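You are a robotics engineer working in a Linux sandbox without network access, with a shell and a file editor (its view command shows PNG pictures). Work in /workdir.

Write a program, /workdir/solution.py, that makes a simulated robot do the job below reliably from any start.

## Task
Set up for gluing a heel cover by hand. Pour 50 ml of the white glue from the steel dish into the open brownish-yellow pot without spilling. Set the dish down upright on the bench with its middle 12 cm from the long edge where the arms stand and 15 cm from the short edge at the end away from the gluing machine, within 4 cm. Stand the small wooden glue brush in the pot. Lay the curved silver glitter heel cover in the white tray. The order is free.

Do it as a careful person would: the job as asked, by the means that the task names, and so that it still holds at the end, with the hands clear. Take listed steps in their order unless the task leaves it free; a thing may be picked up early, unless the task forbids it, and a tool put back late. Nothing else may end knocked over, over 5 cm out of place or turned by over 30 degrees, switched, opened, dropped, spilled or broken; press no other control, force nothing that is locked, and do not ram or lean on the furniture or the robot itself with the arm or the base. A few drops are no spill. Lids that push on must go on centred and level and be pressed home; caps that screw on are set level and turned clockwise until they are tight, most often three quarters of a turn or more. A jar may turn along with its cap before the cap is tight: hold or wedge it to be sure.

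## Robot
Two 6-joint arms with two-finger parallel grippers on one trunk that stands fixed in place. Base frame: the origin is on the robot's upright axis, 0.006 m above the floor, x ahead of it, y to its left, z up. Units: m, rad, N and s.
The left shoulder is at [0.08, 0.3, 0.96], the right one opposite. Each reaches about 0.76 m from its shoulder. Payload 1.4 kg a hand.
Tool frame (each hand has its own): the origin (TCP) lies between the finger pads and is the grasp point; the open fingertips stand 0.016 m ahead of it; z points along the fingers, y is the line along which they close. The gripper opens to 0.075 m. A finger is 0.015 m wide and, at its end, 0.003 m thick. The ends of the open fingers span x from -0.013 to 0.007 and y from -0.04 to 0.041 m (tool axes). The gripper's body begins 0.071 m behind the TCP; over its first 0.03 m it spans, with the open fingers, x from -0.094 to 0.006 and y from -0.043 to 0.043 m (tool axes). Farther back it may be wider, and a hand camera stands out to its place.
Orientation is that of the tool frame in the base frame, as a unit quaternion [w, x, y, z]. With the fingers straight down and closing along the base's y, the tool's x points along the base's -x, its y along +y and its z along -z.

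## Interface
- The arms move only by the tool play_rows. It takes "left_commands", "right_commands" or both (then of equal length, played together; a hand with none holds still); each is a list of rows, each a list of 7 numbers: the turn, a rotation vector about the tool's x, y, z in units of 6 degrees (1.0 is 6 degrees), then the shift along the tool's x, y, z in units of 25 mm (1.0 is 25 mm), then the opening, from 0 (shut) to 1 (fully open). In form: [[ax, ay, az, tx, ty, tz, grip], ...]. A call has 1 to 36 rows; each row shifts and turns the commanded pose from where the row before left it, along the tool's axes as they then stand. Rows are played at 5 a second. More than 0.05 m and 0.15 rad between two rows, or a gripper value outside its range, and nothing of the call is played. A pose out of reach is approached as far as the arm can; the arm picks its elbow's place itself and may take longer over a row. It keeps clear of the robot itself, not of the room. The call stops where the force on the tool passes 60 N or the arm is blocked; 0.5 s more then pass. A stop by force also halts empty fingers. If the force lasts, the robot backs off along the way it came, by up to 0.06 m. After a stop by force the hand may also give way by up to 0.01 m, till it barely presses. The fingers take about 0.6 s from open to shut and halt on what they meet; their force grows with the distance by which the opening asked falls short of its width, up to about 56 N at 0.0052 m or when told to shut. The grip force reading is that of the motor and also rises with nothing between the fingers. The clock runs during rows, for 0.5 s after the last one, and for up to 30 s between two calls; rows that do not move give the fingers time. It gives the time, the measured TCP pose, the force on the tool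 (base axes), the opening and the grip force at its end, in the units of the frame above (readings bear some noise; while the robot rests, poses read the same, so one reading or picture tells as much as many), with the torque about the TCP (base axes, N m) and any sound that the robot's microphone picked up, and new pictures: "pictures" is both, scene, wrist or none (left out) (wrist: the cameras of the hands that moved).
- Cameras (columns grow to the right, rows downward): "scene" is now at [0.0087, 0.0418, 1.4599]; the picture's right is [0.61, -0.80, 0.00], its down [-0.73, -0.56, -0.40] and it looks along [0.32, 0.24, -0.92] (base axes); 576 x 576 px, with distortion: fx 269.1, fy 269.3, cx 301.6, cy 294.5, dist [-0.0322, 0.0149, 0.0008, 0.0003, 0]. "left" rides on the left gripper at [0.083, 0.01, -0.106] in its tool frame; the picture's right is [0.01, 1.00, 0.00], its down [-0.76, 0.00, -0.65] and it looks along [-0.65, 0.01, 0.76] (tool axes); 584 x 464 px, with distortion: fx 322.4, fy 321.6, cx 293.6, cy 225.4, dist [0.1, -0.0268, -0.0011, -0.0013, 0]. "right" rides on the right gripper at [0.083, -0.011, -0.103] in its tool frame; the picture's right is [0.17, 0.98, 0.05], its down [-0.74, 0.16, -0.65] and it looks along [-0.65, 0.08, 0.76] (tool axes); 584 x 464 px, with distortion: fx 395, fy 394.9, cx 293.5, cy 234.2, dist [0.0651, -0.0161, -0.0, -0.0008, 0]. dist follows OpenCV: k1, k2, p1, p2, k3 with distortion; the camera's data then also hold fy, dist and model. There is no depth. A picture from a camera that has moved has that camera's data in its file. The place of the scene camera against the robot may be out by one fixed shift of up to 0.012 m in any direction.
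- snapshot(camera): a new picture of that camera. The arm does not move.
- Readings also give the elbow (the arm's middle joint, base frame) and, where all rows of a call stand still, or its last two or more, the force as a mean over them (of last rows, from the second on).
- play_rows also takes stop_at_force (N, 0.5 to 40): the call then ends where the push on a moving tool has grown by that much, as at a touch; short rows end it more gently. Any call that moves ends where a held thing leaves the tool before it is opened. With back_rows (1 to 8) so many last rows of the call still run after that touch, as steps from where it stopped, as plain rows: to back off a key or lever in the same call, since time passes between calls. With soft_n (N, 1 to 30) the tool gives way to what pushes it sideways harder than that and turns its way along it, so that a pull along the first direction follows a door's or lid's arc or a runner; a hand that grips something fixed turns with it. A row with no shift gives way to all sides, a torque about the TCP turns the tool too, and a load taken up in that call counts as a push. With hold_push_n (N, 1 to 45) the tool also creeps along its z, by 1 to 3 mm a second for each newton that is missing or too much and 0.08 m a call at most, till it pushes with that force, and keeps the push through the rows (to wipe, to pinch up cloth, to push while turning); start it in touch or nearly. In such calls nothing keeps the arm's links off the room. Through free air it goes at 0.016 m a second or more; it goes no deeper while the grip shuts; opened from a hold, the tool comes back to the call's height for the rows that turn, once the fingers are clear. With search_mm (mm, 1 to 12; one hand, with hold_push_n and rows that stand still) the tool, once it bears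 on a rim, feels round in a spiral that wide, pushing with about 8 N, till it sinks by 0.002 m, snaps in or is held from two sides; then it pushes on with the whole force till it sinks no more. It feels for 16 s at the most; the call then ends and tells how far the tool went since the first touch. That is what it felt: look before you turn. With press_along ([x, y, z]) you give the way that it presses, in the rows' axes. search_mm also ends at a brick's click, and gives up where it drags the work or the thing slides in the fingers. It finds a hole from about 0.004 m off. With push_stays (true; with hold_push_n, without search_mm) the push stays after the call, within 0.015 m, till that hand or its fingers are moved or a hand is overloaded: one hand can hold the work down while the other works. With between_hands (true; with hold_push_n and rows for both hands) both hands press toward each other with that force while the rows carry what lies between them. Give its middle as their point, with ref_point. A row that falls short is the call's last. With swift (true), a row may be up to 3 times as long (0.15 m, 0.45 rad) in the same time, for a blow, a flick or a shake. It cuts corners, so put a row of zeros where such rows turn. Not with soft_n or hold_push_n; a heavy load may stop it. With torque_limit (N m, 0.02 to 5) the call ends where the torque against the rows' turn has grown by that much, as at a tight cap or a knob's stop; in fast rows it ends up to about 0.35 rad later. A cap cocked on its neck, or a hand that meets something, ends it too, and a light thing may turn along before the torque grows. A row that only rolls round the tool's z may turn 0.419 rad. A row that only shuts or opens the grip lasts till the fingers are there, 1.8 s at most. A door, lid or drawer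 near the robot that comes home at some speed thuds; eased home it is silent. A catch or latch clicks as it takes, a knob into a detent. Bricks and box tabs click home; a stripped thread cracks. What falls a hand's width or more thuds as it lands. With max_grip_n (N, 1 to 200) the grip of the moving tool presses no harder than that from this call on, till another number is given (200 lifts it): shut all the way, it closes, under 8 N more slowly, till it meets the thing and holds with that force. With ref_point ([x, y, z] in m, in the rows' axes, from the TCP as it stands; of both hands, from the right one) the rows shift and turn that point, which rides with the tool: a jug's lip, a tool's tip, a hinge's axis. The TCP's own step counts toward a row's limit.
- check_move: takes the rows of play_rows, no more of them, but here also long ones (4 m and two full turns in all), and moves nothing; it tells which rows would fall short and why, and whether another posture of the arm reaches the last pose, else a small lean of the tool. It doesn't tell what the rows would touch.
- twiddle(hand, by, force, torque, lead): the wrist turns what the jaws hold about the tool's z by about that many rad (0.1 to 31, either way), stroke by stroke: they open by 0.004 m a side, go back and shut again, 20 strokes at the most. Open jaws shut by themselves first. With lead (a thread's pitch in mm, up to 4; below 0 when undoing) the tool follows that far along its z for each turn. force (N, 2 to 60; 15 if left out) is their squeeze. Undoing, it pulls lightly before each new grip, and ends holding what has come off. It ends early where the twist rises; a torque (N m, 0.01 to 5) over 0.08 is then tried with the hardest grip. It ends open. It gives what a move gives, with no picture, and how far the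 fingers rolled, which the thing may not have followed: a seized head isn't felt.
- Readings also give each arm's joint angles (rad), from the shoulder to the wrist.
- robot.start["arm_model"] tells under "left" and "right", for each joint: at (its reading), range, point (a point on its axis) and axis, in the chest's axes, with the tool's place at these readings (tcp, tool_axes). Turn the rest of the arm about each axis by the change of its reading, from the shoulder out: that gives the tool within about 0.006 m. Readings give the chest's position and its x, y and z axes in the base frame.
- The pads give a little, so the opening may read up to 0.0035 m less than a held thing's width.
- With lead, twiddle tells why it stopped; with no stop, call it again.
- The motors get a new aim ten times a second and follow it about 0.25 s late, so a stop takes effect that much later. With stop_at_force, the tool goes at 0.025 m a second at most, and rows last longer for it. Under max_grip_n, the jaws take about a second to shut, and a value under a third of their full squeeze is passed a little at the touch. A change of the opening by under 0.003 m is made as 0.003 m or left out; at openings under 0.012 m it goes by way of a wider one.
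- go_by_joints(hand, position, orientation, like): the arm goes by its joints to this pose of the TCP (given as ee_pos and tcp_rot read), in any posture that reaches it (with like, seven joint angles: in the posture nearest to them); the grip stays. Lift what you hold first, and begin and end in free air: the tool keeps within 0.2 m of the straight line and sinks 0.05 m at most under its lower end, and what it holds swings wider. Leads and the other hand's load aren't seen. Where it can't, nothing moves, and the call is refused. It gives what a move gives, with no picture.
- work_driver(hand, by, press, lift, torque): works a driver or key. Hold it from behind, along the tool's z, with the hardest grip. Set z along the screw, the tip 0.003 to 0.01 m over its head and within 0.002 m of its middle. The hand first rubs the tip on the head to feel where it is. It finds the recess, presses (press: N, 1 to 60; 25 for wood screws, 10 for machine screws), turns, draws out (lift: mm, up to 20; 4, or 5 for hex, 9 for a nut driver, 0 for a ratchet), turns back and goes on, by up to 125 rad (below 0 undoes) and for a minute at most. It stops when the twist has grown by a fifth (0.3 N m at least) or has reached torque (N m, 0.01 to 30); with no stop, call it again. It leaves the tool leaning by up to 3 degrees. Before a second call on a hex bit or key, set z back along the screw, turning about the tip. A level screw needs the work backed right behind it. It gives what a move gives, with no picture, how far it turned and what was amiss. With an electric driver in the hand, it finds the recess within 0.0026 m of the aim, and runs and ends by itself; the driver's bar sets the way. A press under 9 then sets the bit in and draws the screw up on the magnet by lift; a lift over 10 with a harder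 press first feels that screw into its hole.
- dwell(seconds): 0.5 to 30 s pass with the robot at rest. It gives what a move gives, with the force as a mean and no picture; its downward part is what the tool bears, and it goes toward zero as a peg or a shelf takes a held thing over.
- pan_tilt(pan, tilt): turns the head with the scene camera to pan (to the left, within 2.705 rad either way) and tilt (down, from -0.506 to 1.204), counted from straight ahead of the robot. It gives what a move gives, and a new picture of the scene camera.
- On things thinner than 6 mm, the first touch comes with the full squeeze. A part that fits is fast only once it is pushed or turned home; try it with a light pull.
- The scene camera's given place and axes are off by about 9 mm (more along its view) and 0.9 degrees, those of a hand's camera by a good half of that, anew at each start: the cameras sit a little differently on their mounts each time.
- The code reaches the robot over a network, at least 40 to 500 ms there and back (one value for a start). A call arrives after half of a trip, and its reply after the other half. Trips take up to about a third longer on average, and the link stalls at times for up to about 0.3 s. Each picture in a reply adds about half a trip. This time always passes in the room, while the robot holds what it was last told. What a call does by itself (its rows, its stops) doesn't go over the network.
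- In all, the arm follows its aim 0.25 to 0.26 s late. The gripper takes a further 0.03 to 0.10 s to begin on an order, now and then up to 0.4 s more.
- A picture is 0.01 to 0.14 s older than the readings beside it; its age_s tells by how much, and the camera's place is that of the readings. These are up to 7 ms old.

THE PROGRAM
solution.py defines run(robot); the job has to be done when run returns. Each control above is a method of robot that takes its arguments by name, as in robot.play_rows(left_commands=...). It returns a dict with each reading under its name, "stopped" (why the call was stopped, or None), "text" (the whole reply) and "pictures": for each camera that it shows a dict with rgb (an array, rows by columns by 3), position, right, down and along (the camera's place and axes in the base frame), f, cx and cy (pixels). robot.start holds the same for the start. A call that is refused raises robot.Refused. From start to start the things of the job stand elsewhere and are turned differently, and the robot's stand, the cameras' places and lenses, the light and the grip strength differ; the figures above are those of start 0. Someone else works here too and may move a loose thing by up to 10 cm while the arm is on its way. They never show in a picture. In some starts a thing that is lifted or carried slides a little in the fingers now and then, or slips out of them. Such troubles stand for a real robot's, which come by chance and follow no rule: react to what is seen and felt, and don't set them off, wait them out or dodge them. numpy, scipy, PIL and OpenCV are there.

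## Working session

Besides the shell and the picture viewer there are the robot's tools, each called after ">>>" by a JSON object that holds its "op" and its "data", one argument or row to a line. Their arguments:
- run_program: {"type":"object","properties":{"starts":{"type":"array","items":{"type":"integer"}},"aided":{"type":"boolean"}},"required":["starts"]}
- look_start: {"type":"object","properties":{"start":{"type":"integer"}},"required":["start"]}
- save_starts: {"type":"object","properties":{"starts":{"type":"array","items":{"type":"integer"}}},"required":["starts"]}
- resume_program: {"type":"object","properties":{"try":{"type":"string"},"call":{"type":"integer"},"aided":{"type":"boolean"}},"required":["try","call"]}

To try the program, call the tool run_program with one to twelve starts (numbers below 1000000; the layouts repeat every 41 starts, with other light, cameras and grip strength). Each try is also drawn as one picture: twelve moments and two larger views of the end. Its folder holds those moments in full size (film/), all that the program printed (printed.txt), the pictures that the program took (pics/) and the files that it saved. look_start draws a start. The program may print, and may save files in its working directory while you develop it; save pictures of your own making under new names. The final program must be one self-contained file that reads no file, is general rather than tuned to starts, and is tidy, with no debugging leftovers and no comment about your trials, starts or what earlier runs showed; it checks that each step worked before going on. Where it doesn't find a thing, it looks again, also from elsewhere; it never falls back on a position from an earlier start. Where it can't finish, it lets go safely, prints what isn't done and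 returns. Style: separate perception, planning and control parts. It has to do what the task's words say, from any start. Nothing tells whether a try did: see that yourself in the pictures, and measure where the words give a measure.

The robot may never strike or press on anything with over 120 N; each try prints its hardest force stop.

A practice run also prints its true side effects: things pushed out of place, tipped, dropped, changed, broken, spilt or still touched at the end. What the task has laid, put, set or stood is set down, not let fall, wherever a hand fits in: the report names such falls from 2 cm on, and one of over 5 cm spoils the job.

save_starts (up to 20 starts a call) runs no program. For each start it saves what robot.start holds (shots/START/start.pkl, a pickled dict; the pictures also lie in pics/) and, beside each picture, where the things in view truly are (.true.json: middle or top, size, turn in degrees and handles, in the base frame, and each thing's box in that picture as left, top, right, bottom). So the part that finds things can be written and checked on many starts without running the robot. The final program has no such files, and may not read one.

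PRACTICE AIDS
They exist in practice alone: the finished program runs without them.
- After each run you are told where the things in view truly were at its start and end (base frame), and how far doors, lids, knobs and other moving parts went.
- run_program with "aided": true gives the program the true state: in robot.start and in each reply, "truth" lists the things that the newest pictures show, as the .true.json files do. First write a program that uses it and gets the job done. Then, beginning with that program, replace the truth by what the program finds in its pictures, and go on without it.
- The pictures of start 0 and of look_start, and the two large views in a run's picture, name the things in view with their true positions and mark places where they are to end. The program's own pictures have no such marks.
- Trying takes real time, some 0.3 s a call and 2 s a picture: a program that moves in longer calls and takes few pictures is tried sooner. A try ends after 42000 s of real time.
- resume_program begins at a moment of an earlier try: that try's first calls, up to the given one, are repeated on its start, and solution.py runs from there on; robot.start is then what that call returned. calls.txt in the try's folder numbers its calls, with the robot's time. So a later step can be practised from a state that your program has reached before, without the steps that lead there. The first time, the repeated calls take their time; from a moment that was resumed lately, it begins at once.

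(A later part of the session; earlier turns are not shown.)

```bash
cd /workdir && cat src/30_flat.py
```

```text
# ---- things that lie flat ---------------------------------------------------
def mirrored(half, flip):
    """A closed outline from one half of it."""
    half = np.array(half, float) * 1e-3
    return tuple(map(tuple, np.vstack([half, half[::-1] * flip, half[:1]])))


def paleness(tone):
    return np.maximum(tone @ np.float32([0.3, -1.0, 1.0]), -0.05)


def yellowness(tone):
    return np.maximum(tone @ np.float32([0.3, 0.0, -1.0]), -0.05)


# Outlines run anticlockwise (mm).  The brush's head is toward +x, the cover's back toward +y.
Pattern = namedtuple("Pattern", "name outline height feature least")
COVER = Pattern("heel cover", mirrored(
    [(0, -14.5), (20, -16.5), (40, -22), (73, -30), (79, -19), (80, -8), (60, 2), (40, 9), (20, 13),
     (0, 14.5)], [-1, 1]), 0.001, paleness, 0.55)
BRUSH = Pattern("brush", mirrored(
    [(-57.5, -3), (-30, -4.8), (0, -4.6), (13, -3.8), (14, -7.5), (31, -7.5), (57.5, -9.5)],
    [1, -1]), BRUSH_RADIUS, yellowness, 0.5)
TRAY = Pattern("tray", mirrored(
    [(-85, -38), (-82, -46), (-73, -50), (73, -50), (82, -46), (85, -38)], [1, -1]), TRAY_SIZE[2], paleness, 0.5)

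Sighting = namedtuple("Sighting", "pose size score")


def along_outline(outline, spacing):
    """Evenly spaced points of an outline and its inward normals there."""
    run = np.r_[0, np.cumsum(np.linalg.norm(np.diff(outline, axis=0), axis=1))]
    marks = np.linspace(0, run[-1], int(run[-1] / spacing) + 2)
    points = np.c_[np.interp(marks, run, outline[:, 0]), np.interp(marks, run, outline[:, 1])]
    return (points[1:] + points[:-1]) / 2, unit(np.diff(points, axis=0)) @ [[0, 1], [-1, 0]]


class Chart:
    """A view redrawn from above, as if all that it shows lay in one level plane."""

    def __init__(self, view, frame, xs, ys, cell):
        self.frame, self.cell, self.corner = frame, cell, np.array([xs[0], ys[0]])
        self.x, self.y = np.meshgrid(np.arange(*xs, cell), np.arange(*ys, cell))
        self.points = frame.to_world(np.stack([self.x, self.y, 0 * self.x], -1))
        pixels = view.project(self.points)
        self.shown = view.shows(pixels)
        self.tone = tones(sample(blur(view.rgb, 0.6), pixels))

    def slopes(self, feature, soft=0.15):
        """The feature's gradient, with all clear edges of about unit length."""
        smooth = blur(feature, 1.0)
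        slope = np.stack([cv2.Sobel(smooth, -1, 1, 0), cv2.Sobel(smooth, -1, 0, 1)], -1)
        weight = morph(self.shown, cv2.MORPH_ERODE, 1) / (np.linalg.norm(slope, axis=-1) + soft)
        return (slope * weight[..., None]).astype(np.float32)

    def match(self, outline, slopes, angles, allowed, ample=0.7):
        """Where an outline, higher inside than outside, best follows the slopes.

        Its score suffers if less than an ample share of it shows.
        """
        points, normals = along_outline(outline, self.cell)
        half = int(np.linalg.norm(points, axis=1).max() / self.cell) + 1
        best = (-1.0,)
        for angle in angles:
            spin = turn_z(angle)[:2, :2].T
            columns, rows = (np.round(points @ spin / self.cell).astype(int) + half).T
            kernel = np.zeros((2 * half + 1, 2 * half + 1, 2), np.float32)
            np.add.at(kernel, (rows, columns), normals @ spin)
            score = allowed * sum(cv2.filter2D(slopes[..., i], -1, kernel[..., i],
                                               borderType=cv2.BORDER_CONSTANT) for i in range(2))
            at = score.argmax()
            best = max(best, (score.flat[at], self.x.flat[at], self.y.flat[at], angle))

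        def cells(x):
            return (points @ turn_z(x[2])[:2, :2].T * x[3] + x[:2] - self.corner) / self.cell

        def agreement(x):
            return (sample(slopes, cells(x)) * (normals @ turn_z(x[2])[:2, :2].T)).sum(1).mean()

        start = np.r_[best[1:], 1.0]
        steps = np.vstack([np.zeros(4), np.diag([self.cell, self.cell, 0.03, 0.03])])
        x = minimize(lambda x: 4 * (x[3] - 1) ** 2 - agreement(x), start, method="Nelder-Mead",
                     options=dict(initial_simplex=start + steps, xatol=2e-4, fatol=1e-3)).x
        shown = sample(self.shown.astype(np.float32), cells(x)).mean()
        return Sighting(self.frame @ Pose(np.r_[x[:2], 0], turn_z(x[2])), x[3],
                        agreement(x) / max(shown, ample))


class Bench(namedtuple("Bench", "frame scale")):
    """The bench top.  Its frame is at the front corner away from the machine, y to the back."""

    @property
    def z(self):
        return self.frame.p[2]

    @property
    def strip(self):
        return STRIP_WIDTH * self.scale

    @property
    def goal(self):
        return self.frame.to_world([-GOAL_FROM_END, GOAL_FROM_FRONT, 0])

    def chart(self, view, height, near=None, reach=0.0):
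        """A chart of the bare strip, or of a part of it, with tones taken against the wood's."""
        middle = self.frame.to_world([-0.5, 0.15, 0]) if near is None else near
        cell = np.clip(0.7 * np.linalg.norm(middle - view.pose.p) / view.lens[0, 0], 0.0015, 0.0025)
        x, y, _ = self.frame.to_local(middle)
        wide, deep = (0.6, 0.28) if near is None else (reach, reach)
        chart = Chart(view, self.frame.raised(height), (x - wide, x + wide), (y - deep, y + deep), cell)
        bare = chart.tone[chart.shown & (chart.y > 0) & (chart.y < self.strip) & (chart.x < 0)]
        if len(bare) < 500:
            return None
        warmth = bare[:, 1] - bare[:, 2]
        chart.tone -= np.median(bare[warmth >= np.percentile(warmth, 25)], axis=0)
        return chart


def find_flat(view, bench, pattern, known=None):
    """The pose of a flat thing on the bench, anywhere or not far from a known pose, or None."""
    chart = bench.chart(view, pattern.height * bench.scale, known and known.p, 0.22)
    if chart is None:
        return None
    chart.shown &= (chart.y > -0.06) & (chart.x < -0.005)
    outline, slopes = np.multiply(pattern.outline, bench.scale), chart.slopes(pattern.feature(chart.tone))
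    yaw = bearing(bench.frame.R.T @ known.R[:, 0]) if known else 0.0
    half = 90 if pattern is TRAY else 180
    likely = (chart.y > -0.015) * (chart.x < -0.04) * np.where(chart.y < bench.strip - 0.02, 1.0, 0.5)
    found = chart.match(outline, slopes, yaw + np.radians(np.arange(-half, half, 5)), likely,
                        ample=0.45 if pattern is TRAY else 0.7)     # the trunk may hide half of the tray
    least = pattern.least
    if known:
        same = chart.match(outline, slopes, yaw + np.radians([-5, 0, 5]),
                           np.linalg.norm((chart.points - known.p) * FLAT, axis=-1) < 0.02, ample=0.4)
        if same.score >= found.score:
            found, least = same, 0.8 * least
    pose = found.pose if found.score > least else None
    return pattern is COVER and found.score < 0.7 and find_creased(chart, bench, yaw) or pose


def find_creased(chart, bench, yaw):
    """The pose of a cover that doesn't lie flat, from the two ends of its pale patch, or None."""
    pale = morph(chart.shown & (blur(paleness(chart.tone), 1.0) > 0.3), cv2.MORPH_CLOSE, 2)
    for patch in blobs(pale, 0.0015 / chart.cell ** 2):
        points = np.c_[chart.x[patch], chart.y[patch], np.zeros(patch.sum())]
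        middle = points.mean(0)
        _, spread, axes = np.linalg.svd(points - middle, full_matrices=False)
        along = (points - middle) @ axes[0] * np.sign(axes[0] @ heading(yaw))
        ends = [points[abs(along - at) < 0.008] for at in (-0.032, 0.032)]
        if len(points) * chart.cell ** 2 < 0.0065 and 0 < middle[1] < bench.strip and spread[0] > 1.7 * spread[1] \
                and min(map(len, ends)) > 10:
            first, last = (end.mean(0) for end in ends)
            return chart.frame @ Pose((first + last) / 2, turn_z(bearing(last - first)))
    return None


def cover_share(view, tray, scale):
    """The share of the tray's floor that has the cover's bluish glitter."""
    span = np.outer(TRAY_SIZE[:2] / 2 - 0.017, [-scale, scale])
    chart = Chart(view, tray.raised((0.003 - TRAY_SIZE[2]) * scale), *span, 0.0015)
    blue = blur(chart.tone[..., 2] - chart.tone[..., 1], 1.0)[chart.shown]
    return (abs(blue - np.median(blue)) > 0.06).mean() if len(blue) else 0.0


def changed_share(before, after):
    """The share of a vessel's opening that looks unlike it did, narrow fringes aside."""
    change, inside = after[0] - before[0], before[1]
    change -= np.median(change[inside], axis=0)
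    return morph(inside & (np.linalg.norm(change, axis=-1) > 0.25), cv2.MORPH_OPEN, 1).sum() / inside.sum()


def find_edge(chart, axis, around, span, reach=0.03):
    """How clearly and where, near a guess, the colour changes along a whole straight line of the chart."""
    tone, shown = (a if axis == 0 else a.swapaxes(0, 1) for a in (chart.tone, chart.shown))
    across, along = (chart.x[0], chart.y[:, 0]) if axis == 0 else (chart.y[:, 0], chart.x[0])
    rows = (along > span[0]) & (along < span[1])
    smooth = cv2.blur(tone[rows], (1, 9)) * np.float32([0.5, 2, 2])
    step = np.linalg.norm(smooth[:, 4:] - smooth[:, :-4], axis=-1)
    step *= shown[rows, 4:] & shown[rows, :-4]
    strength = (step / (step + 0.15)).mean(0) * np.exp(-((across[2:-2] - around) / reach) ** 2)
    peak = slice(max(strength.argmax() - 2, 0), strength.argmax() + 3)
    return strength.max(), np.average(across[2:-2][peak], weights=strength[peak] ** 4 + 1e-12)


def read_tilt(view, dish):
    """The tilt of a pouring dish, from where the glue's shore crosses its floor, or None."""
    def shore(tilt):
        return (DISH.top - DISH.wall - DISH.depth / math.tan(tilt) - GLUE_HEAD * 0.7) * dish.scale

    down = unit(np.cross(np.cross(UP, dish.axis), dish.axis))
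    floor = Pose(dish.p - dish.axis * DISH.depth * dish.scale, np.c_[down, np.cross(dish.axis, down), dish.axis])
    chart = Chart(view, floor, (-0.055, 0.055), (-0.055, 0.055), 0.0008)
    bare = np.array([heading(a)[:2] for a in np.radians(np.arange(90, 271, 10))]) * DISH.foot * dish.scale
    found = chart.match(bare, chart.slopes(chart.tone[..., 0], 0.5), [0], np.hypot(chart.x, chart.y) < 0.009)
    charts = [Chart(view, Pose(found.pose.p, floor.R @ turn_z(skew)), (-0.028, 0.028), (-0.02, 0.02), 0.0006)
              for skew in np.arange(-3, 4) * 0.05]
    clear, at = max(find_edge(c, 0, shore(angle_between(dish.axis, UP)), (-0.02, 0.02), 0.016) for c in charts)
    return brentq(lambda tilt: shore(tilt) - at / found.size, 0.2, 1.4) if found.score > 0.45 and clear > 0.17 else None


def find_bench(view):
    """The bench, from the corner of its white mat and its own edges, or None."""
    chart = Chart(view, Pose(UP * BENCH_HEIGHT, np.eye(3)), (0.1, 1.5), (-0.8, 0.7), 0.005)
    usual, bright = np.percentile(chart.tone[chart.shown, 0], [40, 97])
    white = np.clip(((chart.tone[..., 0] - usual) / (bright - usual) - 0.3) * 2, 0, 1) * chart.shown
    middle = np.array([-0.2, 0.1])
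    corner = np.array([(-0.6, 0.0), (0.0, 0.0), (0.0, 0.45)]) - middle
    mat = chart.match(corner, chart.slopes(white, 0.8), np.radians(np.arange(-135, 0, 1.5)),
                      blur(white, 12) > 0.15)
    if mat.score < 0.3:
        return None
    frame = mat.pose @ Pose(np.r_[-middle * mat.size - [0, STRIP_WIDTH], 0], np.eye(3))
    chart = Chart(view, frame, (-0.65, 0.1), (-0.1, 0.36), 0.002)
    front, back = (find_edge(chart, 1, y, (-0.6, -0.02))[1] for y in (0.0, STRIP_WIDTH))
    corner = frame.to_world([find_edge(chart, 0, 0.005, (0.02, 0.24))[1], front, 0])
    # A larger bench is also higher, so the strip's apparent width gives both.
    eye = view.pose.p[2]
    size = (back - front) / STRIP_WIDTH / (eye - BENCH_HEIGHT)
    scale = size * eye / (1 + size * BENCH_HEIGHT)
    return Bench(Pose(view.at_height(corner, BENCH_HEIGHT * scale), frame.R), scale)


def find_vessel(view, bench, shape, near=None, reach=0.12):
    """A vessel that stands on the bench, found by its colour and then its outline, or None."""
    chart = bench.chart(view, shape.height * bench.scale * 0.6, near, reach + 0.05)
    if chart is None:
        return None
    if shape is POT:
        like = np.clip(-chart.tone[..., 2] / 0.8, 0, 1) * (chart.tone[..., 0] < 0.15) * chart.shown
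    else:
        like = np.clip(paleness(chart.tone) / 0.25, 0, 1) * chart.shown
    inner, outer = (cv2.filter2D(like, -1, kernel / kernel.sum())
                    for kernel in (disc(shape.top * 0.95 / chart.cell), disc(shape.top * 1.5 / chart.cell)))
    score = (inner - outer) * ((chart.y > 0) & (chart.y < bench.strip + 0.05) & (chart.x < 0))
    finder, found = VesselFinder(view), []
    while score.max() > 0.1 and len(found) < 5:
        spot = chart.points.reshape(-1, 3)[score.argmax()]
        score[np.linalg.norm(chart.points - spot, axis=-1) < 0.06] = 0
        guess = Vessel(shape, bench.scale, spot + UP * shape.height * bench.scale * 0.4,
                       level=0.022 if shape is DISH else None)
        vessel = finder.find_filled(guess, 0.025) if shape is DISH else finder.find(guess, 0.025)
        if vessel and abs(vessel.centre[2] - guess.centre[2]) > 0.12 * (view.pose.p[2] - bench.z):
            vessel = None
        if vessel and vessel.support > 0.85:
            return vessel
        found.append(vessel)
    return max((v for v in found if v and v.support > 0.68), key=lambda v: v.support, default=None)
```

```bash
cd /workdir && cat src/60_plans.py src/50_room.py
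```

```text
# ---- grasps and placings ----------------------------------------------------
def reaches(model, *poses):
    return all(model.slack(pose) > 0.07 for pose in poses)


def tightness(gap, ample):
    """A cost that grows as a clearance shrinks below an ample one."""
    return max(0.0, 1 - gap / ample) ** 2


def lifted(model, room, pose, height, load=None):
    """The pose raised, and drawn toward the shoulder or off the trunk as far as need be, or None."""
    inward = -heading(model.outward(pose.p))
    for nearer, ahead in ((0, 0), (0.15, 0), (0.3, 0), (0, 0.3), (0.3, 0.3), (0, 0.6), (0.5, 0.5)):
        option = pose.shifted((UP + inward * nearer + heading(0) * ahead) * height)
        if reaches(model, option) and (load is None or free_gap(model, room, option, 0.01, load) > 0) \
                and all(room.clearance(model.balls(pose.toward(option, share), 0.01)) > 0.006 for share in (0.5, 1)):
            return option
    return None


def cheapest(options):
    """The option whose first entry, its cost, is least; None if there is no possible one."""
    return min((option for option in options if option and option[0] < math.inf),
               key=lambda option: option[0], default=None)


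# The cover is pinched up into a fold, with both fingertips pressing on it.
FOLD_OPENING = 0.060
FOLD_PRESS = 0.026      # how far the command goes beyond the touch
FOLD_LIFT = 0.11
FOLD_POINT = np.array([0.002, 0.0, TIP_AHEAD])
FOLD_LOAD = np.array([(0.0, side * 0.03, 0.055, 0.025) for side in (-1, 1)])

CoverPlan = namedtuple("CoverPlan", "cost grasp flip pitch")


def fold_pose(cover, flip, pitch, lean=0.0):
    axes = cover.R @ turn_z(flip + math.pi / 2) @ turn_x(lean) @ turn_y(-pitch) @ FINGERS_DOWN
    return Pose(cover.to_world([0, -0.003, 0]) - axes @ FOLD_POINT, axes)


def laying_opening(tool):
    """How far the fingers open in the tray: the less, the more the lower one would dig in."""
    return FOLD_OPENING * (1.07 - 1.1 * abs(tool.R[2, 1]))


def plan_laying(model, room, tray, flip, pitch):
    """The cost and tool pose for laying the held cover along the tray, or None."""
    options = []
    off_trunk = heading(0) + UP
    changes = itertools.product((0, -0.15, 0.15), np.arange(-3, 4) * 0.17, np.arange(-4, 5) * 0.12, (0, 0.007, 0.014))
    for cost, (skew, more, lean, dodge) in sorted((np.abs(c) @ [2, 1.2, 2.5, 45], c) for c in changes):
        if options and cost > cheapest(options)[0]:
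            break
        for end in (0, math.pi):
            cover = tray @ Pose(UP * (0.004 - TRAY_SIZE[2]) * room.bench.scale, turn_z(end + skew))
            tool = fold_pose(cover.shifted(cover.R[:, 1] * 0.01 + off_trunk * dodge), flip, pitch + more, lean)
            if reaches(model, tool.raised(0.05), tool.raised(-0.015)):
                gap = room.clearance(model.balls(tool, laying_opening(tool)))
                if gap > 0.002 and lifted(model, room, tool, FOLD_LIFT, FOLD_LOAD):
                    options.append((cost + 3 * tightness(gap, 0.015), tool))
    return cheapest(options)


def plan_cover(model, room, cover, tray):
    """How an arm best takes the cover to the tray, or None."""
    options = []
    for pitch, flip in itertools.product((0, 0.17, -0.17, 0.34, -0.34, 0.51, -0.51), (0, math.pi)):
        grasp = fold_pose(cover, flip, pitch)
        gap = room.clearance(model.balls(grasp, FOLD_OPENING))
        cost = 1.5 * abs(pitch) + 3 * tightness(gap, 0.015) + tightness(model.slack(grasp), 0.3)
        if gap < 0.002 or options and cost > cheapest(options).cost:
            continue
        if reaches(model, grasp.raised(-FOLD_PRESS - 0.015), grasp, grasp.raised(0.045)) \
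                and lifted(model, room, grasp, FOLD_LIFT):
            laying = plan_laying(model, room, tray, flip, pitch)
            if laying:
                options.append(CoverPlan(cost + laying[0], grasp, flip, pitch))
    return cheapest(options)


# The brush is taken near its handle's end, if it can be with the fingers slanted toward its head.
BRUSH_OPENING = 0.026
BRUSH_LIFT = 0.07
BRUSH_OVER_RIM = 0.025
REGRASP_COST = 1.0

BrushPlan = namedtuple("BrushPlan", "cost grasp stopover")      # with a stopover it is laid down and taken anew


def brush_load(in_hand, scale):
    return as_balls(in_hand.to_world(np.outer([-0.4, 0, 0.22, 0.42], [BRUSH_LENGTH * scale, 0, 0])), 0.011)


def brush_hold(scale, flip, slant, from_end):
    """The tool's pose in the frame of the brush."""
    axes = turn_y(-slant) @ turn_z(flip) @ FINGERS_DOWN
    tips = [from_end - BRUSH_LENGTH * scale / 2, 0, -BRUSH_RADIUS]
    return Pose(tips - axes @ [0.001 - 0.006 * axes[2, 0], 0, TIP_AHEAD], axes)


def plan_standing(model, room, pot, in_hand):
    """The cost and tool pose for standing the held brush in the pot, or None."""
    options = []
    floor = pot.centre - UP * POT.depth * pot.scale
    slants = [(0.0, 0.0)] + list(itertools.product((0.15, 0.28), np.arange(8) * math.pi / 4))
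    for drop, (slant, side), spin in itertools.product((0.002, 0.009), slants, np.arange(18) * math.pi / 9):
        cost = 40 * drop + abs(slant - 0.15)
        if options and cost > cheapest(options)[0]:
            continue
        axes = turn(heading(side) * slant) @ turn_z(spin) @ turn_y(math.pi / 2)
        middle = floor + UP * (drop - axes[2, 0] * BRUSH_LENGTH * pot.scale / 2) - axes[:, 0] * FLAT * 0.02
        tool = Pose(middle, axes) @ in_hand.inverse()
        above = over_rim(tool, pot)
        if reaches(model, tool, above):
            gap = min(room.clearance(model.balls(pose, BRUSH_OPENING)) for pose in (tool, above))
            if gap > 0.002:
                options.append((cost + 3 * tightness(gap, 0.014) + tightness(model.slack(tool), 0.3), tool))
    return cheapest(options)


def over_rim(release, pot):
    return release.raised(pot.height + BRUSH_OVER_RIM)


def plan_glance(model, room, above, load):
    """A pose beside one over the pot, so that the fingers don't hide the pot."""
    ahead = unit(above.R[:, 2] * FLAT)
    poses = [above.shifted(turn_z(way) @ ahead * by) for way, by in ((2.0, 0.08), (-2.0, 0.08), (math.pi, 0.1))]
    return next((pose for pose in poses if reaches(model, pose) and free_gap(model, room, pose, 0.01, load) > 0.012),
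                above)


def cost_at_brush(model, room, tool):
    """What it costs to have the fingers round the lying brush; infinite if they can't be."""
    if not (reaches(model, tool.raised(0.04), tool.raised(-0.015)) and lifted(model, room, tool, BRUSH_LIFT)):
        return math.inf
    gap = min(room.clearance(model.balls(tool.raised(z), BRUSH_OPENING)) for z in (0, 0.04))
    return 3 * tightness(gap, 0.012) if gap > 0.002 else math.inf


def plan_stopover(model, room, brush, holds):
    """How to lay the brush where one of the holds, given with their costs, can be had, or None."""
    bench, grasps, best = room.bench, [], None
    for from_end, flip, slant, lean in itertools.product((0.05, 0.02), (0, math.pi), np.arange(-4, 5) * 0.2,
                                                         np.arange(-3, 4) * 0.13):
        grasp = brush @ Pose(np.zeros(3), turn_x(lean)) @ brush_hold(bench.scale, flip, slant, from_end)
        grasps.append((cost_at_brush(model, room, grasp) + 2 * abs(lean) + 0.3 * abs(slant), grasp))
    grasps = [option for option in sorted(grasps, key=lambda option: option[0]) if option[0] < math.inf]
    for x, y, way in itertools.product(np.arange(-0.6, -0.25, 0.05), (0.07, 0.11, 0.15), np.arange(-4, 5) * 0.4):
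        spot = bench.frame.to_world([x, y, BRUSH_RADIUS])
        laid = Pose(spot, turn_z(model.outward(spot) + way))
        if room.clearance(brush_load(laid.raised(0.026), bench.scale)) < 0.018:
            continue
        onward = min(cost + cost_at_brush(model, room, laid @ hold) for cost, hold in holds)
        for cost, grasp in grasps[:8]:
            cost += onward + apart(spot, brush.p) + REGRASP_COST
            if cost < (best.cost if best else math.inf):
                stopover = laid @ brush.inverse() @ grasp
                best = cheapest([best, BrushPlan(cost + cost_at_brush(model, room, stopover), grasp, stopover)])
    return best


def plan_brush(model, room, brush, pot):
    """How to take the brush to the pot, or None.  The room is without the brush."""
    holds, options = [], []
    for from_end, slant in itertools.product((0.024, 0.016), np.arange(-1, 5) * 0.2):
        hold = brush_hold(pot.scale, 0.0, slant, from_end)
        standing = plan_standing(model, room, pot, hold.inverse())
        if standing:
            holds.append((standing[0] + 0.5 * abs(slant - 0.6) + 100 * (0.024 - from_end), hold))
    for (cost, hold), lean in itertools.product(holds, np.arange(-2, 3) * 0.14):
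        grasp = brush @ Pose(np.zeros(3), turn_x(lean)) @ hold
        options.append(BrushPlan(cost + 2 * abs(lean) + cost_at_brush(model, room, grasp), grasp, None))
    direct = cheapest(options)
    if holds and (direct is None or direct.cost > cheapest(holds)[0] + REGRASP_COST):
        options.append(plan_stopover(model, room, brush, sorted(holds, key=lambda option: option[0])[:4]))
    return cheapest(options)


# The dish is held by its wall, above the glue, and tipped over the far side of its rim.
WALL_OPENING = 0.028
LEAST_HOLD = 0.009      # of the fingertips under the rim
DISH_LIFT = 0.11
WALL_POINT = np.array([0.0, 0.0, 0.008])
LIP_BEYOND = 0.010      # the lip's place past the pot's middle, as glue runs back under it
POUR_GAP = 0.010        # between the dish's foot and the pot's rim
UNAIMED_RISE = 0.02     # so much higher it stays till it has been seen beside the pot

Pour = namedtuple("Pour", "cost lip bearing")    # the lip's way from the dish's middle, in tool axes


def tilt_keeping(dish, ml):
    """The tilt at which so much glue stays in the dish."""
    most = radians(72)
    if dish.capacity(most, GLUE_HEAD) > ml:
        return most
    return brentq(lambda tilt: dish.capacity(tilt, GLUE_HEAD) - ml, 0.0, most, xtol=1e-3)


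def wall_grasp(dish, side, pitch, flip):
    slope = math.atan(dish.flare)
    axes = turn_z(side) @ turn_y(slope) @ turn_z(flip + math.pi / 2) @ turn_y(-pitch) @ FINGERS_DOWN
    overlap = 0.008 * math.cos(pitch) + 0.007 * abs(math.sin(pitch))
    depth = np.clip(dish.level * dish.scale - 0.002, 0.011, 0.025) - overlap
    return Pose(dish.wall(side, depth / dish.scale) - axes @ WALL_POINT, axes)


def hold_depth(in_hand):
    """How far the fingertips reach under the held dish's rim."""
    return max((in_hand.p - [x, 0, TIP_AHEAD]) @ in_hand.axis for x in ArmModel.FINGER[0, 1:3])


def backed_off(grasp, by):
    """A pose on the way along which the fingers come onto the dish's wall."""
    return grasp.shifted(unit(UP - grasp.R[:, 1] * grasp.R[2, 1] - grasp.R[:, 2] * 0.7) * by)


def pour_pose(in_hand, pour, pot, tilt):
    """The tool pose that holds the dish at a tilt with its lip over the pot."""
    across = unit(np.cross(in_hand.axis, pour.lip))
    out = np.cross(across, in_hand.axis)
    lip = Pose(in_hand.centre + out * in_hand.radius, np.c_[out, across, in_hand.axis])
    under = max(in_hand.height * (math.cos(tilt) - in_hand.flare * math.sin(tilt)), 0.008)
    place = pot.centre + heading(pour.bearing) * LIP_BEYOND + UP * (under + POUR_GAP)
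    return Pose(place, turn_z(pour.bearing) @ turn_y(tilt)) @ lip.inverse()


def plan_pour(model, room, in_hand, pot, tilt, eye):
    """Over which side of the dish and in which direction to pour, in sight of an eye, or None."""
    options = []
    opposite = unit(in_hand.centre - WALL_POINT)
    ring = np.arange(8) * math.pi / 4
    for aside, toward in itertools.product(np.arange(-4, 5) * 0.3, np.arange(24) * math.pi / 12):
        pour = Pour(0.0, turn(in_hand.axis * aside) @ opposite, toward)
        poses = [pour_pose(in_hand, pour, pot, angle) for angle in np.linspace(tilt + 0.12, 0, 4)]
        slack = min(map(model.slack, poses + [poses[-1].raised(UNAIMED_RISE + 0.025)]))
        if slack < 0.09:
            continue
        bodies = [model.balls(pose, 0.0) for pose in poses]
        gap = min(map(room.clearance, bodies))
        if gap > 0.008:
            seen = 0.0
            for pose, body in zip(poses[:3], bodies):
                dish = in_hand.carried(pose)
                both = np.vstack([body, as_balls(dish.wall(ring, 0.02, 0.02), 0.024)])
                seen += share_in_sight(eye, pot.wall(ring, 0.0), both) + 0.4 * share_in_sight(eye, dish.hull(), body)
            options.append(pour._replace(cost=0.25 * abs(aside) + 4.2 - seen + 2 * tightness(gap, 0.035)
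                                         + 2 * tightness(slack, 0.4)))
    return cheapest(options)


def level_carry(model, room, in_hand, start, end):
    """Tool poses that take the dish, level and high over the bench, to above a pose."""
    first, last = (model.kinematics.angles(model.as_read(pose)) for pose in (start, end))
    if first is None or last is None:
        raise Trouble("a pose is out of reach")
    ends = np.array([pose.to_world(in_hand.centre) for pose in (start, end)])
    ends[:, 2] = np.maximum(ends[:, 2], room.bench.z + in_hand.height + DISH_LIFT)
    poses = []
    for angles, centre in zip(np.linspace(first, last, 16), np.linspace(*ends, 16)):
        axes = model.as_true(model.kinematics.tool(angles)).R
        axes = turn_onto(axes @ in_hand.axis, UP) @ axes
        pose = Pose(centre - axes @ in_hand.centre, axes)
        nearer = (pose.shifted(-heading(model.outward(pose.p)) * by) for by in np.arange(0, 0.12, 0.005))
        poses.append(next((option for option in nearer if reaches(model, option)), None))
        if poses[-1] is None or room.clearance(model.balls(poses[-1], 0.0)) < 0:
            raise Trouble("no clear way for the dish")
    return poses


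def plan_set_down(model, room, in_hand, tool, spot):
    """The cost and tool pose for standing the held dish at a spot or close by, or None."""
    options = []
    level = turn_onto(tool.R @ in_hand.axis, UP) @ tool.R
    shifts = [np.zeros(3)] + [heading(a * math.pi / 4) * by for a in range(8) for by in (0.01, 0.02)]
    for shift in shifts:
        centre = spot + shift + UP * in_hand.height
        rim = in_hand.but(centre=centre, axis=UP).wall(np.arange(12)[:, None] * math.pi / 6, [0, 0.028])
        free = room.clearance(as_balls(rim.reshape(-1, 3), 0.0))
        cost = 60 * np.linalg.norm(shift) + 3 * tightness(free, 0.011)
        if free < 0.002 or options and cost > cheapest(options)[0]:
            continue
        for spin in np.arange(-6, 7) * 0.25:
            axes = turn_z(spin) @ level
            pose = Pose(centre - axes @ in_hand.centre, axes)
            if reaches(model, pose.raised(-0.012), pose, backed_off(pose, 0.04)) and lifted(model, room, pose, DISH_LIFT):
                gap = room.clearance(model.balls(pose, WALL_OPENING))
                if gap > 0.004:
                    options.append((cost + 0.1 * abs(spin) + 2 * tightness(gap, 0.02)
                                    + tightness(model.slack(pose), 0.3), pose))
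    return cheapest(options)


def plan_dish(model, room, dish, plan_use):
    """The cost and pose of a grasp that lets the dish be used and set down, or None.

    The room is without the dish.  `plan_use` plans the use of the dish as it sits in the hand.
    """
    grasps = []
    for side, pitch, flip in itertools.product(np.arange(24) * math.pi / 12, np.arange(7) * 0.17, (0, math.pi)):
        grasp = wall_grasp(dish, side, pitch, flip)
        if reaches(model, grasp, backed_off(grasp, 0.08)) and lifted(model, room, grasp, DISH_LIFT):
            gap = min(room.clearance(model.balls(backed_off(grasp, by), WALL_OPENING)) for by in (0, 0.04, 0.08))
            if gap > 0.005:
                grasps.append((0.8 * pitch + 2 * tightness(gap, 0.025) + tightness(model.slack(grasp), 0.3), grasp))
    options = []
    for cost, grasp in sorted(grasps, key=lambda option: option[0]):
        if len(options) >= 12 or options and cost > cheapest(options)[0]:
            break
        in_hand = dish.carried(grasp.inverse())
        down = plan_set_down(model, room, in_hand, grasp, room.bench.goal)
        use = down and plan_use(in_hand)
        if use:
            options.append((cost + down[0] + use[0], grasp))
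    return cheapest(options)


def plan_watch(model, room, pot):
    """A pose from which a hand's camera shows the pot and the air above it."""
    return plan_look(model, room, pot.centre + UP * 0.03, 0.105, 0.35, slope=radians(36), veer=-0.6)


# ---- the room and free moves ------------------------------------------------
TRUNK = np.array([(-0.1, -0.415, 0.85), (0.172, 0.415, 0.895)])      # the plate that bears the arms
# Boxes in the bench's frame at scale 1: the top, then what stands on the mat, the machine, the shelves.
BENCH_BOXES = np.array([[(-1.5, 0.0, -0.8), (0.0, 1.0, 0.0)], [(-1.5, 0.23, 0.0), (0.0, 1.0, 0.025)],
                        [(-0.2, 0.27, 0.0), (0.0, 1.0, 0.045)], [(-1.5, 0.27, 0.0), (-0.55, 1.0, 0.09)],
                        [(-1.5, 0.45, 0.0), (0.0, 1.0, 0.13)], [(-0.3, 0.45, 0.0), (0.0, 1.0, 0.25)],
                        [(-1.5, 0.45, 0.0), (-1.15, 1.0, 0.40)], [(0.2, 0.0, -0.8), (0.8, 1.0, 0.8)]])
ARM_BERTH = 0.052       # the robot lets its arms come no closer
NO_LOAD = np.zeros((0, 4))


def box_distance(points, box):
    beyond = np.maximum(box[0] - points, points - box[1])
    return np.linalg.norm(np.maximum(beyond, 0), axis=-1) + np.minimum(beyond.max(-1), 0)


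def as_balls(points, radius):
    return np.c_[points, np.broadcast_to(radius, len(points))]


def carried_balls(pose, balls):
    return np.c_[pose.to_world(balls[:, :3]), balls[:, 3]]


def ball_distance(points, balls):
    return (np.linalg.norm(points[:, None] - balls[:, :3], axis=2) - balls[:, 3]).min(1)


def share_in_sight(eye, points, balls):
    """The share of the points that no ball hides from the eye."""
    rays, centres = unit(points - eye), balls[:, :3] - eye
    along = np.clip(rays @ centres.T, 0, np.linalg.norm(points - eye, axis=1)[:, None])
    return (np.linalg.norm(rays[:, None] * along[..., None] - centres, axis=2) > balls[:, 3]).all(1).mean()


def box_corners(box):
    return np.array(list(itertools.product(*np.transpose(box))))


def vessel_distance(points, vessel):
    """Distance to a vessel, taken as solid."""
    x, y, z = vessel.frame.to_local(points).T
    radius = vessel.radius + vessel.flare * np.clip(z, -vessel.height, 0)
    beyond = np.c_[np.hypot(x, y) - radius, np.maximum(z, -vessel.height - z)]
    return np.linalg.norm(np.maximum(beyond, 0), axis=1) + np.minimum(beyond.max(1), 0)


class Room:
    """What an arm has to keep clear of: the bench, the things on it and the other arm."""

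    def __init__(self, bench, places, other_arm):
        self.bench, self.tray, self.other_arm = bench, places.get(TRAY), other_arm
        self.balls = other_arm + [0, 0, 0, ARM_BERTH]
        self.vessels = [place for place in places.values() if isinstance(place, Vessel)]
        if BRUSH in places:
            line = np.linspace(-0.45, 0.45, 7)[:, None] * [BRUSH_LENGTH, 0, 0]
            self.balls = np.vstack([self.balls, as_balls(places[BRUSH].to_world(line), 0.007)])

    def clearance(self, balls):
        points = balls[:, :3]
        gaps = [box_distance(points, TRUNK), ball_distance(points, self.balls)]
        gaps += [vessel_distance(points, vessel) for vessel in self.vessels]
        if self.bench is None:
            gaps.append(points[:, 2] - BENCH_HEIGHT - 0.16)
        else:
            local = self.bench.frame.to_local(points)[:, None]
            gaps.append(box_distance(local, BENCH_BOXES.swapaxes(0, 1) * self.bench.scale).min(1))
        if self.tray is not None:
            local = self.tray.to_local(points)
            aside = box_distance(local[:, :2], np.outer([-0.5, 0.5], TRAY_SIZE[:2] * self.bench.scale))
            gaps.append(np.hypot(aside, np.maximum(local[:, 2], 0)))
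        return (np.min(gaps, axis=0) - balls[:, 3]).min()


def straight(start, end):
    """Closely spaced poses on the straight way between two."""
    distance, angle = start.gap(end)
    count = int(max(distance / 0.02, angle / 0.12)) + 1
    return [start.toward(end, share) for share in np.linspace(0, 1, count + 1)]


def tip_balls(opening):
    return np.array([(0.0, side * (opening / 2 + 0.003), 0.006, 0.010) for side in (-1, 1)])


def free_gap(model, room, tool, opening, load=NO_LOAD):
    """The clearance of the whole arm, with its fingertips and a load (balls in tool axes)."""
    ends = carried_balls(tool, np.vstack([tip_balls(opening), load]))
    return room.clearance(np.vstack([model.balls(tool, opening), ends]))


def plan_route(model, room, start, goal, opening, load):
    """A way through free air by the joints, arched over whatever is in between."""
    first, last = (model.kinematics.angles(model.as_read(pose)) for pose in (start, goal))
    if first is None or last is None:
        raise Trouble("a pose is out of reach")
    shares = np.linspace(0, 1, int(abs(last - first).max() / 0.08) + 6)
    ends = [min(free_gap(model, room, pose, opening, load) - 0.003, 0.03) for pose in (start, goal)]
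    if ends[1] < -0.012:
        raise Trouble("something is in the arm's way")
    wanted = np.interp(shares, [0, 0.3, 0.7, 1], [ends[0], 0.03, 0.03, ends[1]])
    if start.gap(goal)[0] < 0.05:
        wanted = np.minimum(wanted, min(ends))
    routes = []
    for arch in np.arange(0, 0.65, 0.08):
        angles = first + shares[:, None] * (last - first)
        angles[:, 1] -= arch * abs(np.sin(np.pi * shares)) ** 0.6
        poses = [model.as_true(model.kinematics.tool(a)) for a in angles]
        spare = min(free_gap(model, room, pose, opening, load) - least for pose, least in zip(poses, wanted))
        if spare >= 0:
            return poses[1:-1] + [goal]
        routes.append((spare, poses[1:-1] + [goal]))
    spare, poses = max(routes, key=lambda route: route[0])
    if spare < -0.02:
        raise Trouble("no clear way for the arm")
    return poses


def hand_axes(outward, pitch=0.0, roll=0.0):
    """Fingers down with the camera toward the shoulder, then leant outward and rolled."""
    return turn_z(outward) @ turn_y(-pitch) @ FINGERS_DOWN @ turn_z(roll)


def plan_rest(model):
    """Where an arm waits, high and out of the head camera's way."""
    swing, out = (0.4, 0.29) if model.kinematics.base[1] > 0 else (-0.95, 0.30)
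    return Pose(model.kinematics.base + heading(swing) * out + UP * 0.06, hand_axes(swing, 0.15))


def plan_look(model, room, target, radius, distance, slope=radians(25), veer=0.0):
    """A pose whose camera shows a thing past the fingers.

    If it can, it looks from so far, so much off plumb, and veering so much from the arm's own direction.
    """
    outward, shares = model.outward(target) + veer, np.linspace(0.1, 0.7, 7)
    body = target + box_corners([(-0.4, -0.4, -0.9), (0.4, 0.4, 0)]) * radius
    options = itertools.product((0, 0.15, 0.3, 0.6), np.arange(-1, 6) * 0.08, *[np.arange(-7, 9) * math.pi / 8] * 2)
    for farther, flatter, aside, roll in sorted(options, key=lambda option: np.abs(option) @ [3, 4, 0.4, 0.15]):
        length = distance * (1 + farther)
        slant = max(radians(22), model.sight_limit + math.asin(radius / length))
        sight = hand_axes(outward + aside, slope + flatter, roll)
        eye, axes = target - sight[:, 2] * length, sight @ turn_y(slant)
        tool = Pose(eye - axes @ model.mount.p, axes)
        if model.slack(tool) > 0.12 and free_gap(model, room, tool, FULL_OPENING) > 0.03 \
                and (box_distance(eye + np.outer(shares, target - eye), TRUNK) > shares * radius).all() \
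                and share_in_sight(eye, body, room.other_arm) > 0.7:
            return tool
    raise Trouble("no pose to look from")
```

```bash
cd /workdir && sed -i 's/spread\[0\] > 1.7 \* spread\[1\]/spread[0] > 1.35 * spread[1]/' src/30_flat.py && cat dev/build.sh && cat dev/trace.py dev/dump.py dev/shim.py && dev/build.sh shim.py trace.py dump.py && python -c "import ast;ast.parse(open('solution.py').read())" && ls runs 2>/dev/null | tail -5; ls
```

```text
#!/bin/bash
cd /workdir; cat src/[0-9]*.py > solution.py
for f in "$@"; do cat dev/$f >> solution.py; done
python -m py_compile solution.py && wc -l solution.py

# ---- dev trace ----
def mm(v): return (np.asarray(v) * 1000).round(1)
TRUE = {'dish': 'steel glue dish', 'pot': 'yellow glue pot', 'heel cover': 'long glitter heel cover', 'brush': 'glue brush', 'tray': 'white work tray'}
G = {}
OUT = __import__('io').StringIO()
def say(*a):
    for f in [OUT] + [None] * (a[0] in ('RECOVER', 'poured', 'dumped', 'scale')): print(f"[{len(G['r'].log)-1:3d} {G['r'].last['clock']:6.1f}]", *a, file=f)
def hook(cls, name, after=None, before=None):
    f = getattr(cls, name) if isinstance(cls, type) else globals()[name]
    def g(*a, **k):
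        if before: before(*a, **k)
        t = time.process_time()
        try: o = f(*a, **k)
        except Trouble as e:
            if not getattr(e, 'said', 0): e.said = 1; say('!!', name, type(e).__name__, e)
            raise
        G['dt'] = time.process_time() - t
        if after:
            try: after(o, *a, **k)
            except Exception as e: print('hook', name, repr(e))
        return o
    if isinstance(cls, type): setattr(cls, name, g)
    else: globals()[name] = g
def vs(v): return f"sup {getattr(v,'support',0):.2f}" + (f" lev {v.level*1000:.1f} ml {v.content():.1f} shore {getattr(v,'shore',0):.2f}" if v.level else '')
def a_note(o, w, view, thing, place):
    p = w.places[thing]; t = G['r'].T.get(TRUE[thing.name]); c = p.p - UP * (p.height / 2 if isinstance(p, Vessel) else .015 if thing is TRAY else 0)
    say('note', thing.name, c.round(3), 'd', round(np.linalg.norm(view.pose.p - p.p), 2), vs(p) if isinstance(p, Vessel) else f"yaw {np.degrees(bearing(p.R[:,0])):.0f} {G.get('flat')}", 'err', t and mm(c - t['centre']), G.pop('droop', ''))
def a_flat(o, *a, **k): G['flat'] = G.get('flat', '')[-10:] + f' {o.size:.2f}/{o.score:.2f}'
def st(tag):
    def f(o, h, *a, **k): say(tag, o, h.side, 'lag', mm(h.pose.p - h.goal.p), 'z', mm(h.pose.p[2] - G['w'].bench.z), 'Fz', h.reading('ft_force')[2], 'M', round(h.pose.R[:, 0] @ h.reading('moment'), 2), 'g', mm(h.opening), h.reading('finger_force'))
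    return f
def plain(x): return dict(x.__dict__, shape=x.shape.name) if isinstance(x, Vessel) else tuple(x) if x is not None else None
def a_view(v, *a, **k):
    w = G['w']; s = G.get('step')
    G['r'].log[-1][1].update(pose=tuple(v.pose), hidden=np.packbits(v.hidden > 0), bench=w.bench and (tuple(w.bench.frame), w.bench.scale), places={t.name: plain(p) for t, p in w.places.items()},
        tools={h.side: tuple(h.pose) for h in (w.hand, w.other)}, balls=w.hand.balls, in_hand=plain(getattr(s, 'in_hand', None)), T=dict(G['r'].T))
def b_do(s): G['step'] = s; G['r'].tag = type(s).__name__; say('=====', s.words)
hook(Workplace, '__init__', before=lambda w, r: G.update(w=w)); hook(Workplace, 'note', a_note); hook(Chart, 'match', a_flat); hook(None, 'find_creased', lambda o, *a: say('creased', o and o.p))
hook(Workplace, 'calibrate', lambda o, w: say('scale', round(w.bench.scale, 4), 'true', G['r'].T and round(G['r'].T['bench back strip']['size'][0] / 1.32, 4), 'head', mm(w.head_shift), 'cam', mm(w.hand.camera_shifts).tolist(), 'goal', w.bench.goal))
hook(Workplace, 'sight', lambda o, w, arm, t: o or say('not seen', t.name))
hook(Workplace, 'watch_pot', lambda o, w: say('watch offset', mm(w.other.model.offset), 'cam', mm(w.other.camera_shifts).tolist()))
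hook(Workplace, 'home_in'); hook(Workplace, 'check_pot'); hook(Arm, 'play'); hook(Arm, 'follow')
hook(ArmModel, 'learn_upright', lambda o, m, *a: G.update(droop=np.degrees(m.droop[:2]).round(1)))
hook(VesselFinder, 'support', lambda o, *a: o < .8 and say('pot support', round(o, 2)))
hook(StandBrush, 'bring_over_pot', lambda o, s: say('over pot', mm(s.in_hand.p)))
hook(Workplace, 'land_at', lambda o, w, a, *x: say('landed', mm(a.model.offset), mm(a.camera_shifts).tolist()))
hook(PourGlue, 'take_stock', lambda o, s: s.poured and say('poured', 'stock', round(s.poured, 1)))
hook(Arm, 'look', a_view); hook(Workplace, 'head_view', a_view)
for n in ('touch_down', 'press_evenly', 'set_grip'): hook(Arm, n, st(n))
hook(DishStep, 'measure_hold', lambda o, s, *a: say('hold', mm(hold_depth(s.in_hand)), 'axis', np.degrees(s.arm.pose.R @ s.in_hand.axis)[:2].round(1), 'g', mm(s.arm.opening), 'trim', mm(s.arm.trim), 'lag', mm(s.arm.pose.p - s.arm.goal.p)))
for n in ('plan_cover', 'plan_brush', 'plan_dish'): hook(None, n, lambda o, *a, n=n: say(n, o and (round(float(o[0]), 2), round(np.degrees(angle_between(o[1].R[:, 2], -UP))), bool(getattr(o, 'stopover', 0))), f"{G['dt']:.1f}s"))
def subclasses(c): return [x for s in c.__subclasses__() for x in [s] + subclasses(s)]
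for c in subclasses(Step):
    if 'do' in c.__dict__: hook(c, 'do', before=b_do)
def a_rec(s):
    e = __import__('sys').exc_info()[1]; say('RECOVER', repr(e))
    if not isinstance(e, Trouble): traceback.print_exc(file=__import__('sys').stdout)
hook(Step, 'recover', before=a_rec)
hook(None, 'cover_share', lambda o, *a: say('cover share', round(o, 2)))
hook(PourGlue, 'aim', lambda o, s, **k: say('aim off', mm(s.pot.p - s.work.places[POT].p), 'tilt', np.degrees([s.tilt, angle_between(s.arm.pose.R @ s.in_hand.axis, UP), G.pop('read', 0) or 0, s.tilt_error]).round(1), 'lag', mm(s.arm.pose.p - s.arm.goal.p), G.get('best')))
hook(None, 'read_tilt', lambda o, *a: G.update(read=o)); hook(VesselFinder, 'find_best', lambda o, *a: G.update(best=o and vs(o)))
hook(None, 'changed_share', lambda o, *a: say('changed', round(o, 3)))
hook(PourGlue, 'meter', lambda o, s, *a: say('poured', round(s.poured, 1)))
job = run
def extra(w): pass
def run(robot):
    r = G['r'] = Proxy(robot)
    try: job(r); r.tag = 'extra'; extra(G['w'])
    except Exception: traceback.print_exc(file=__import__('sys').stdout)
    finally: r.save(); open('trace.txt', 'w').write(OUT.getvalue())

# ---- dev: more pictures, then empty the pot so that the report tells how much was in it ----
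def dump_pot(w):
    arm = w.hand; m = arm.model
    w.inspect(arm, POT); pot = w.places[POT].but(level=0.03); room = w.room(arm, POT, BRUSH)
    b = G['r'].T.get('glue brush'); away = np.array(b['centre']) - G['r'].T['yellow glue pot']['centre']
    opts = []
    for side, pitch, flip in itertools.product(np.arange(12) * math.pi / 6, (0.5, 0.7), (0, math.pi)):
        g = wall_grasp(pot, side, pitch, flip).raised(-0.008)
        if reaches(m, g, backed_off(g, 0.08), g.raised(0.12)) and min(room.clearance(m.balls(backed_off(g, by), WALL_OPENING)) for by in (0, 0.04)) > 0.005:
            ih = pot.carried(g.inverse()); a0 = m.kinematics.angles(m.as_read(g.raised(0.12))); best = None
            for dp, dr in itertools.product(np.arange(0, 1.3, 0.2), np.arange(-3.2, 3.3, 0.2)):
                a = a0 + [0, 0, 0, -dp, 0, dr]
                if (a > m.kinematics.low + .1).all() and (a < m.kinematics.high - .1).all():
                    t = m.kinematics.tool(a); best = cheapest([best, (max((t.R @ ih.axis)[2], -0.8) + .05 * dp, t)])
            if best: opts.append((best[0] + .3 * heading(side) @ unit(away * FLAT), g, best[1]))
    c, g, t = cheapest(opts); say('dump', c)
    arm.grip = WALL_OPENING; arm.travel(w.room(arm, BRUSH), backed_off(g, 0.08)); arm.settle(); arm.follow(g, speed=.05); arm.settle(); arm.set_grip(0.0, 0.01)
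    arm.follow(g.raised(0.12)); arm.travel(room, m.as_true(t)); w.link.call('dwell', seconds=5); say('dumped', mm(arm.opening)); arm.look()
def extra(w): dump_pot(w)

# ---- dev shim ----
import pickle, time, traceback
np.set_printoptions(precision=4, suppress=True, linewidth=170)
class Proxy:
    def __init__(s, robot):
        s._r = robot; s.start = robot.start; s.Refused = robot.Refused; s.log = [('start', dict(robot.start))]; s.T = {}; s.tag = ''
        s.last = dict(robot.start); s.note(robot.start); s.t0 = time.time(); s.extra = {}
    def note(s, o):
        for x in o.get('truth') or []: s.T[x['name']] = x
    def __getattr__(s, name):
        f = getattr(s._r, name)
        def g(**k):
            t = time.time(); o = f(**k); d = dict(o); s.note(o)
            if 'left_ee_pos' in o: s.last = {a: b for a, b in o.items() if a not in ('pictures', 'truth', 'text')}
            d.update(last=s.last, args=k, control=name, wall=(t - s.t0, time.time() - t),
                     stack='/'.join(f.name for f in traceback.extract_stack()[-7:-1]))
            for a, b in s.extra.items(): d[a] = b()
            s.log.append((s.tag, d)); return o
        return g
    def save(s): pickle.dump(s.log, open('log.pkl', 'wb')); print('wall', round(time.time() - s.t0), 'clock', s.last['clock'], 'calls', len(s.log))
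2358 solution.py
017_start29
018_start16
018_start29
018_start44
018_start7
__pycache__
dev
pics
runs
shots
solution.py
src
start0
tmp
```

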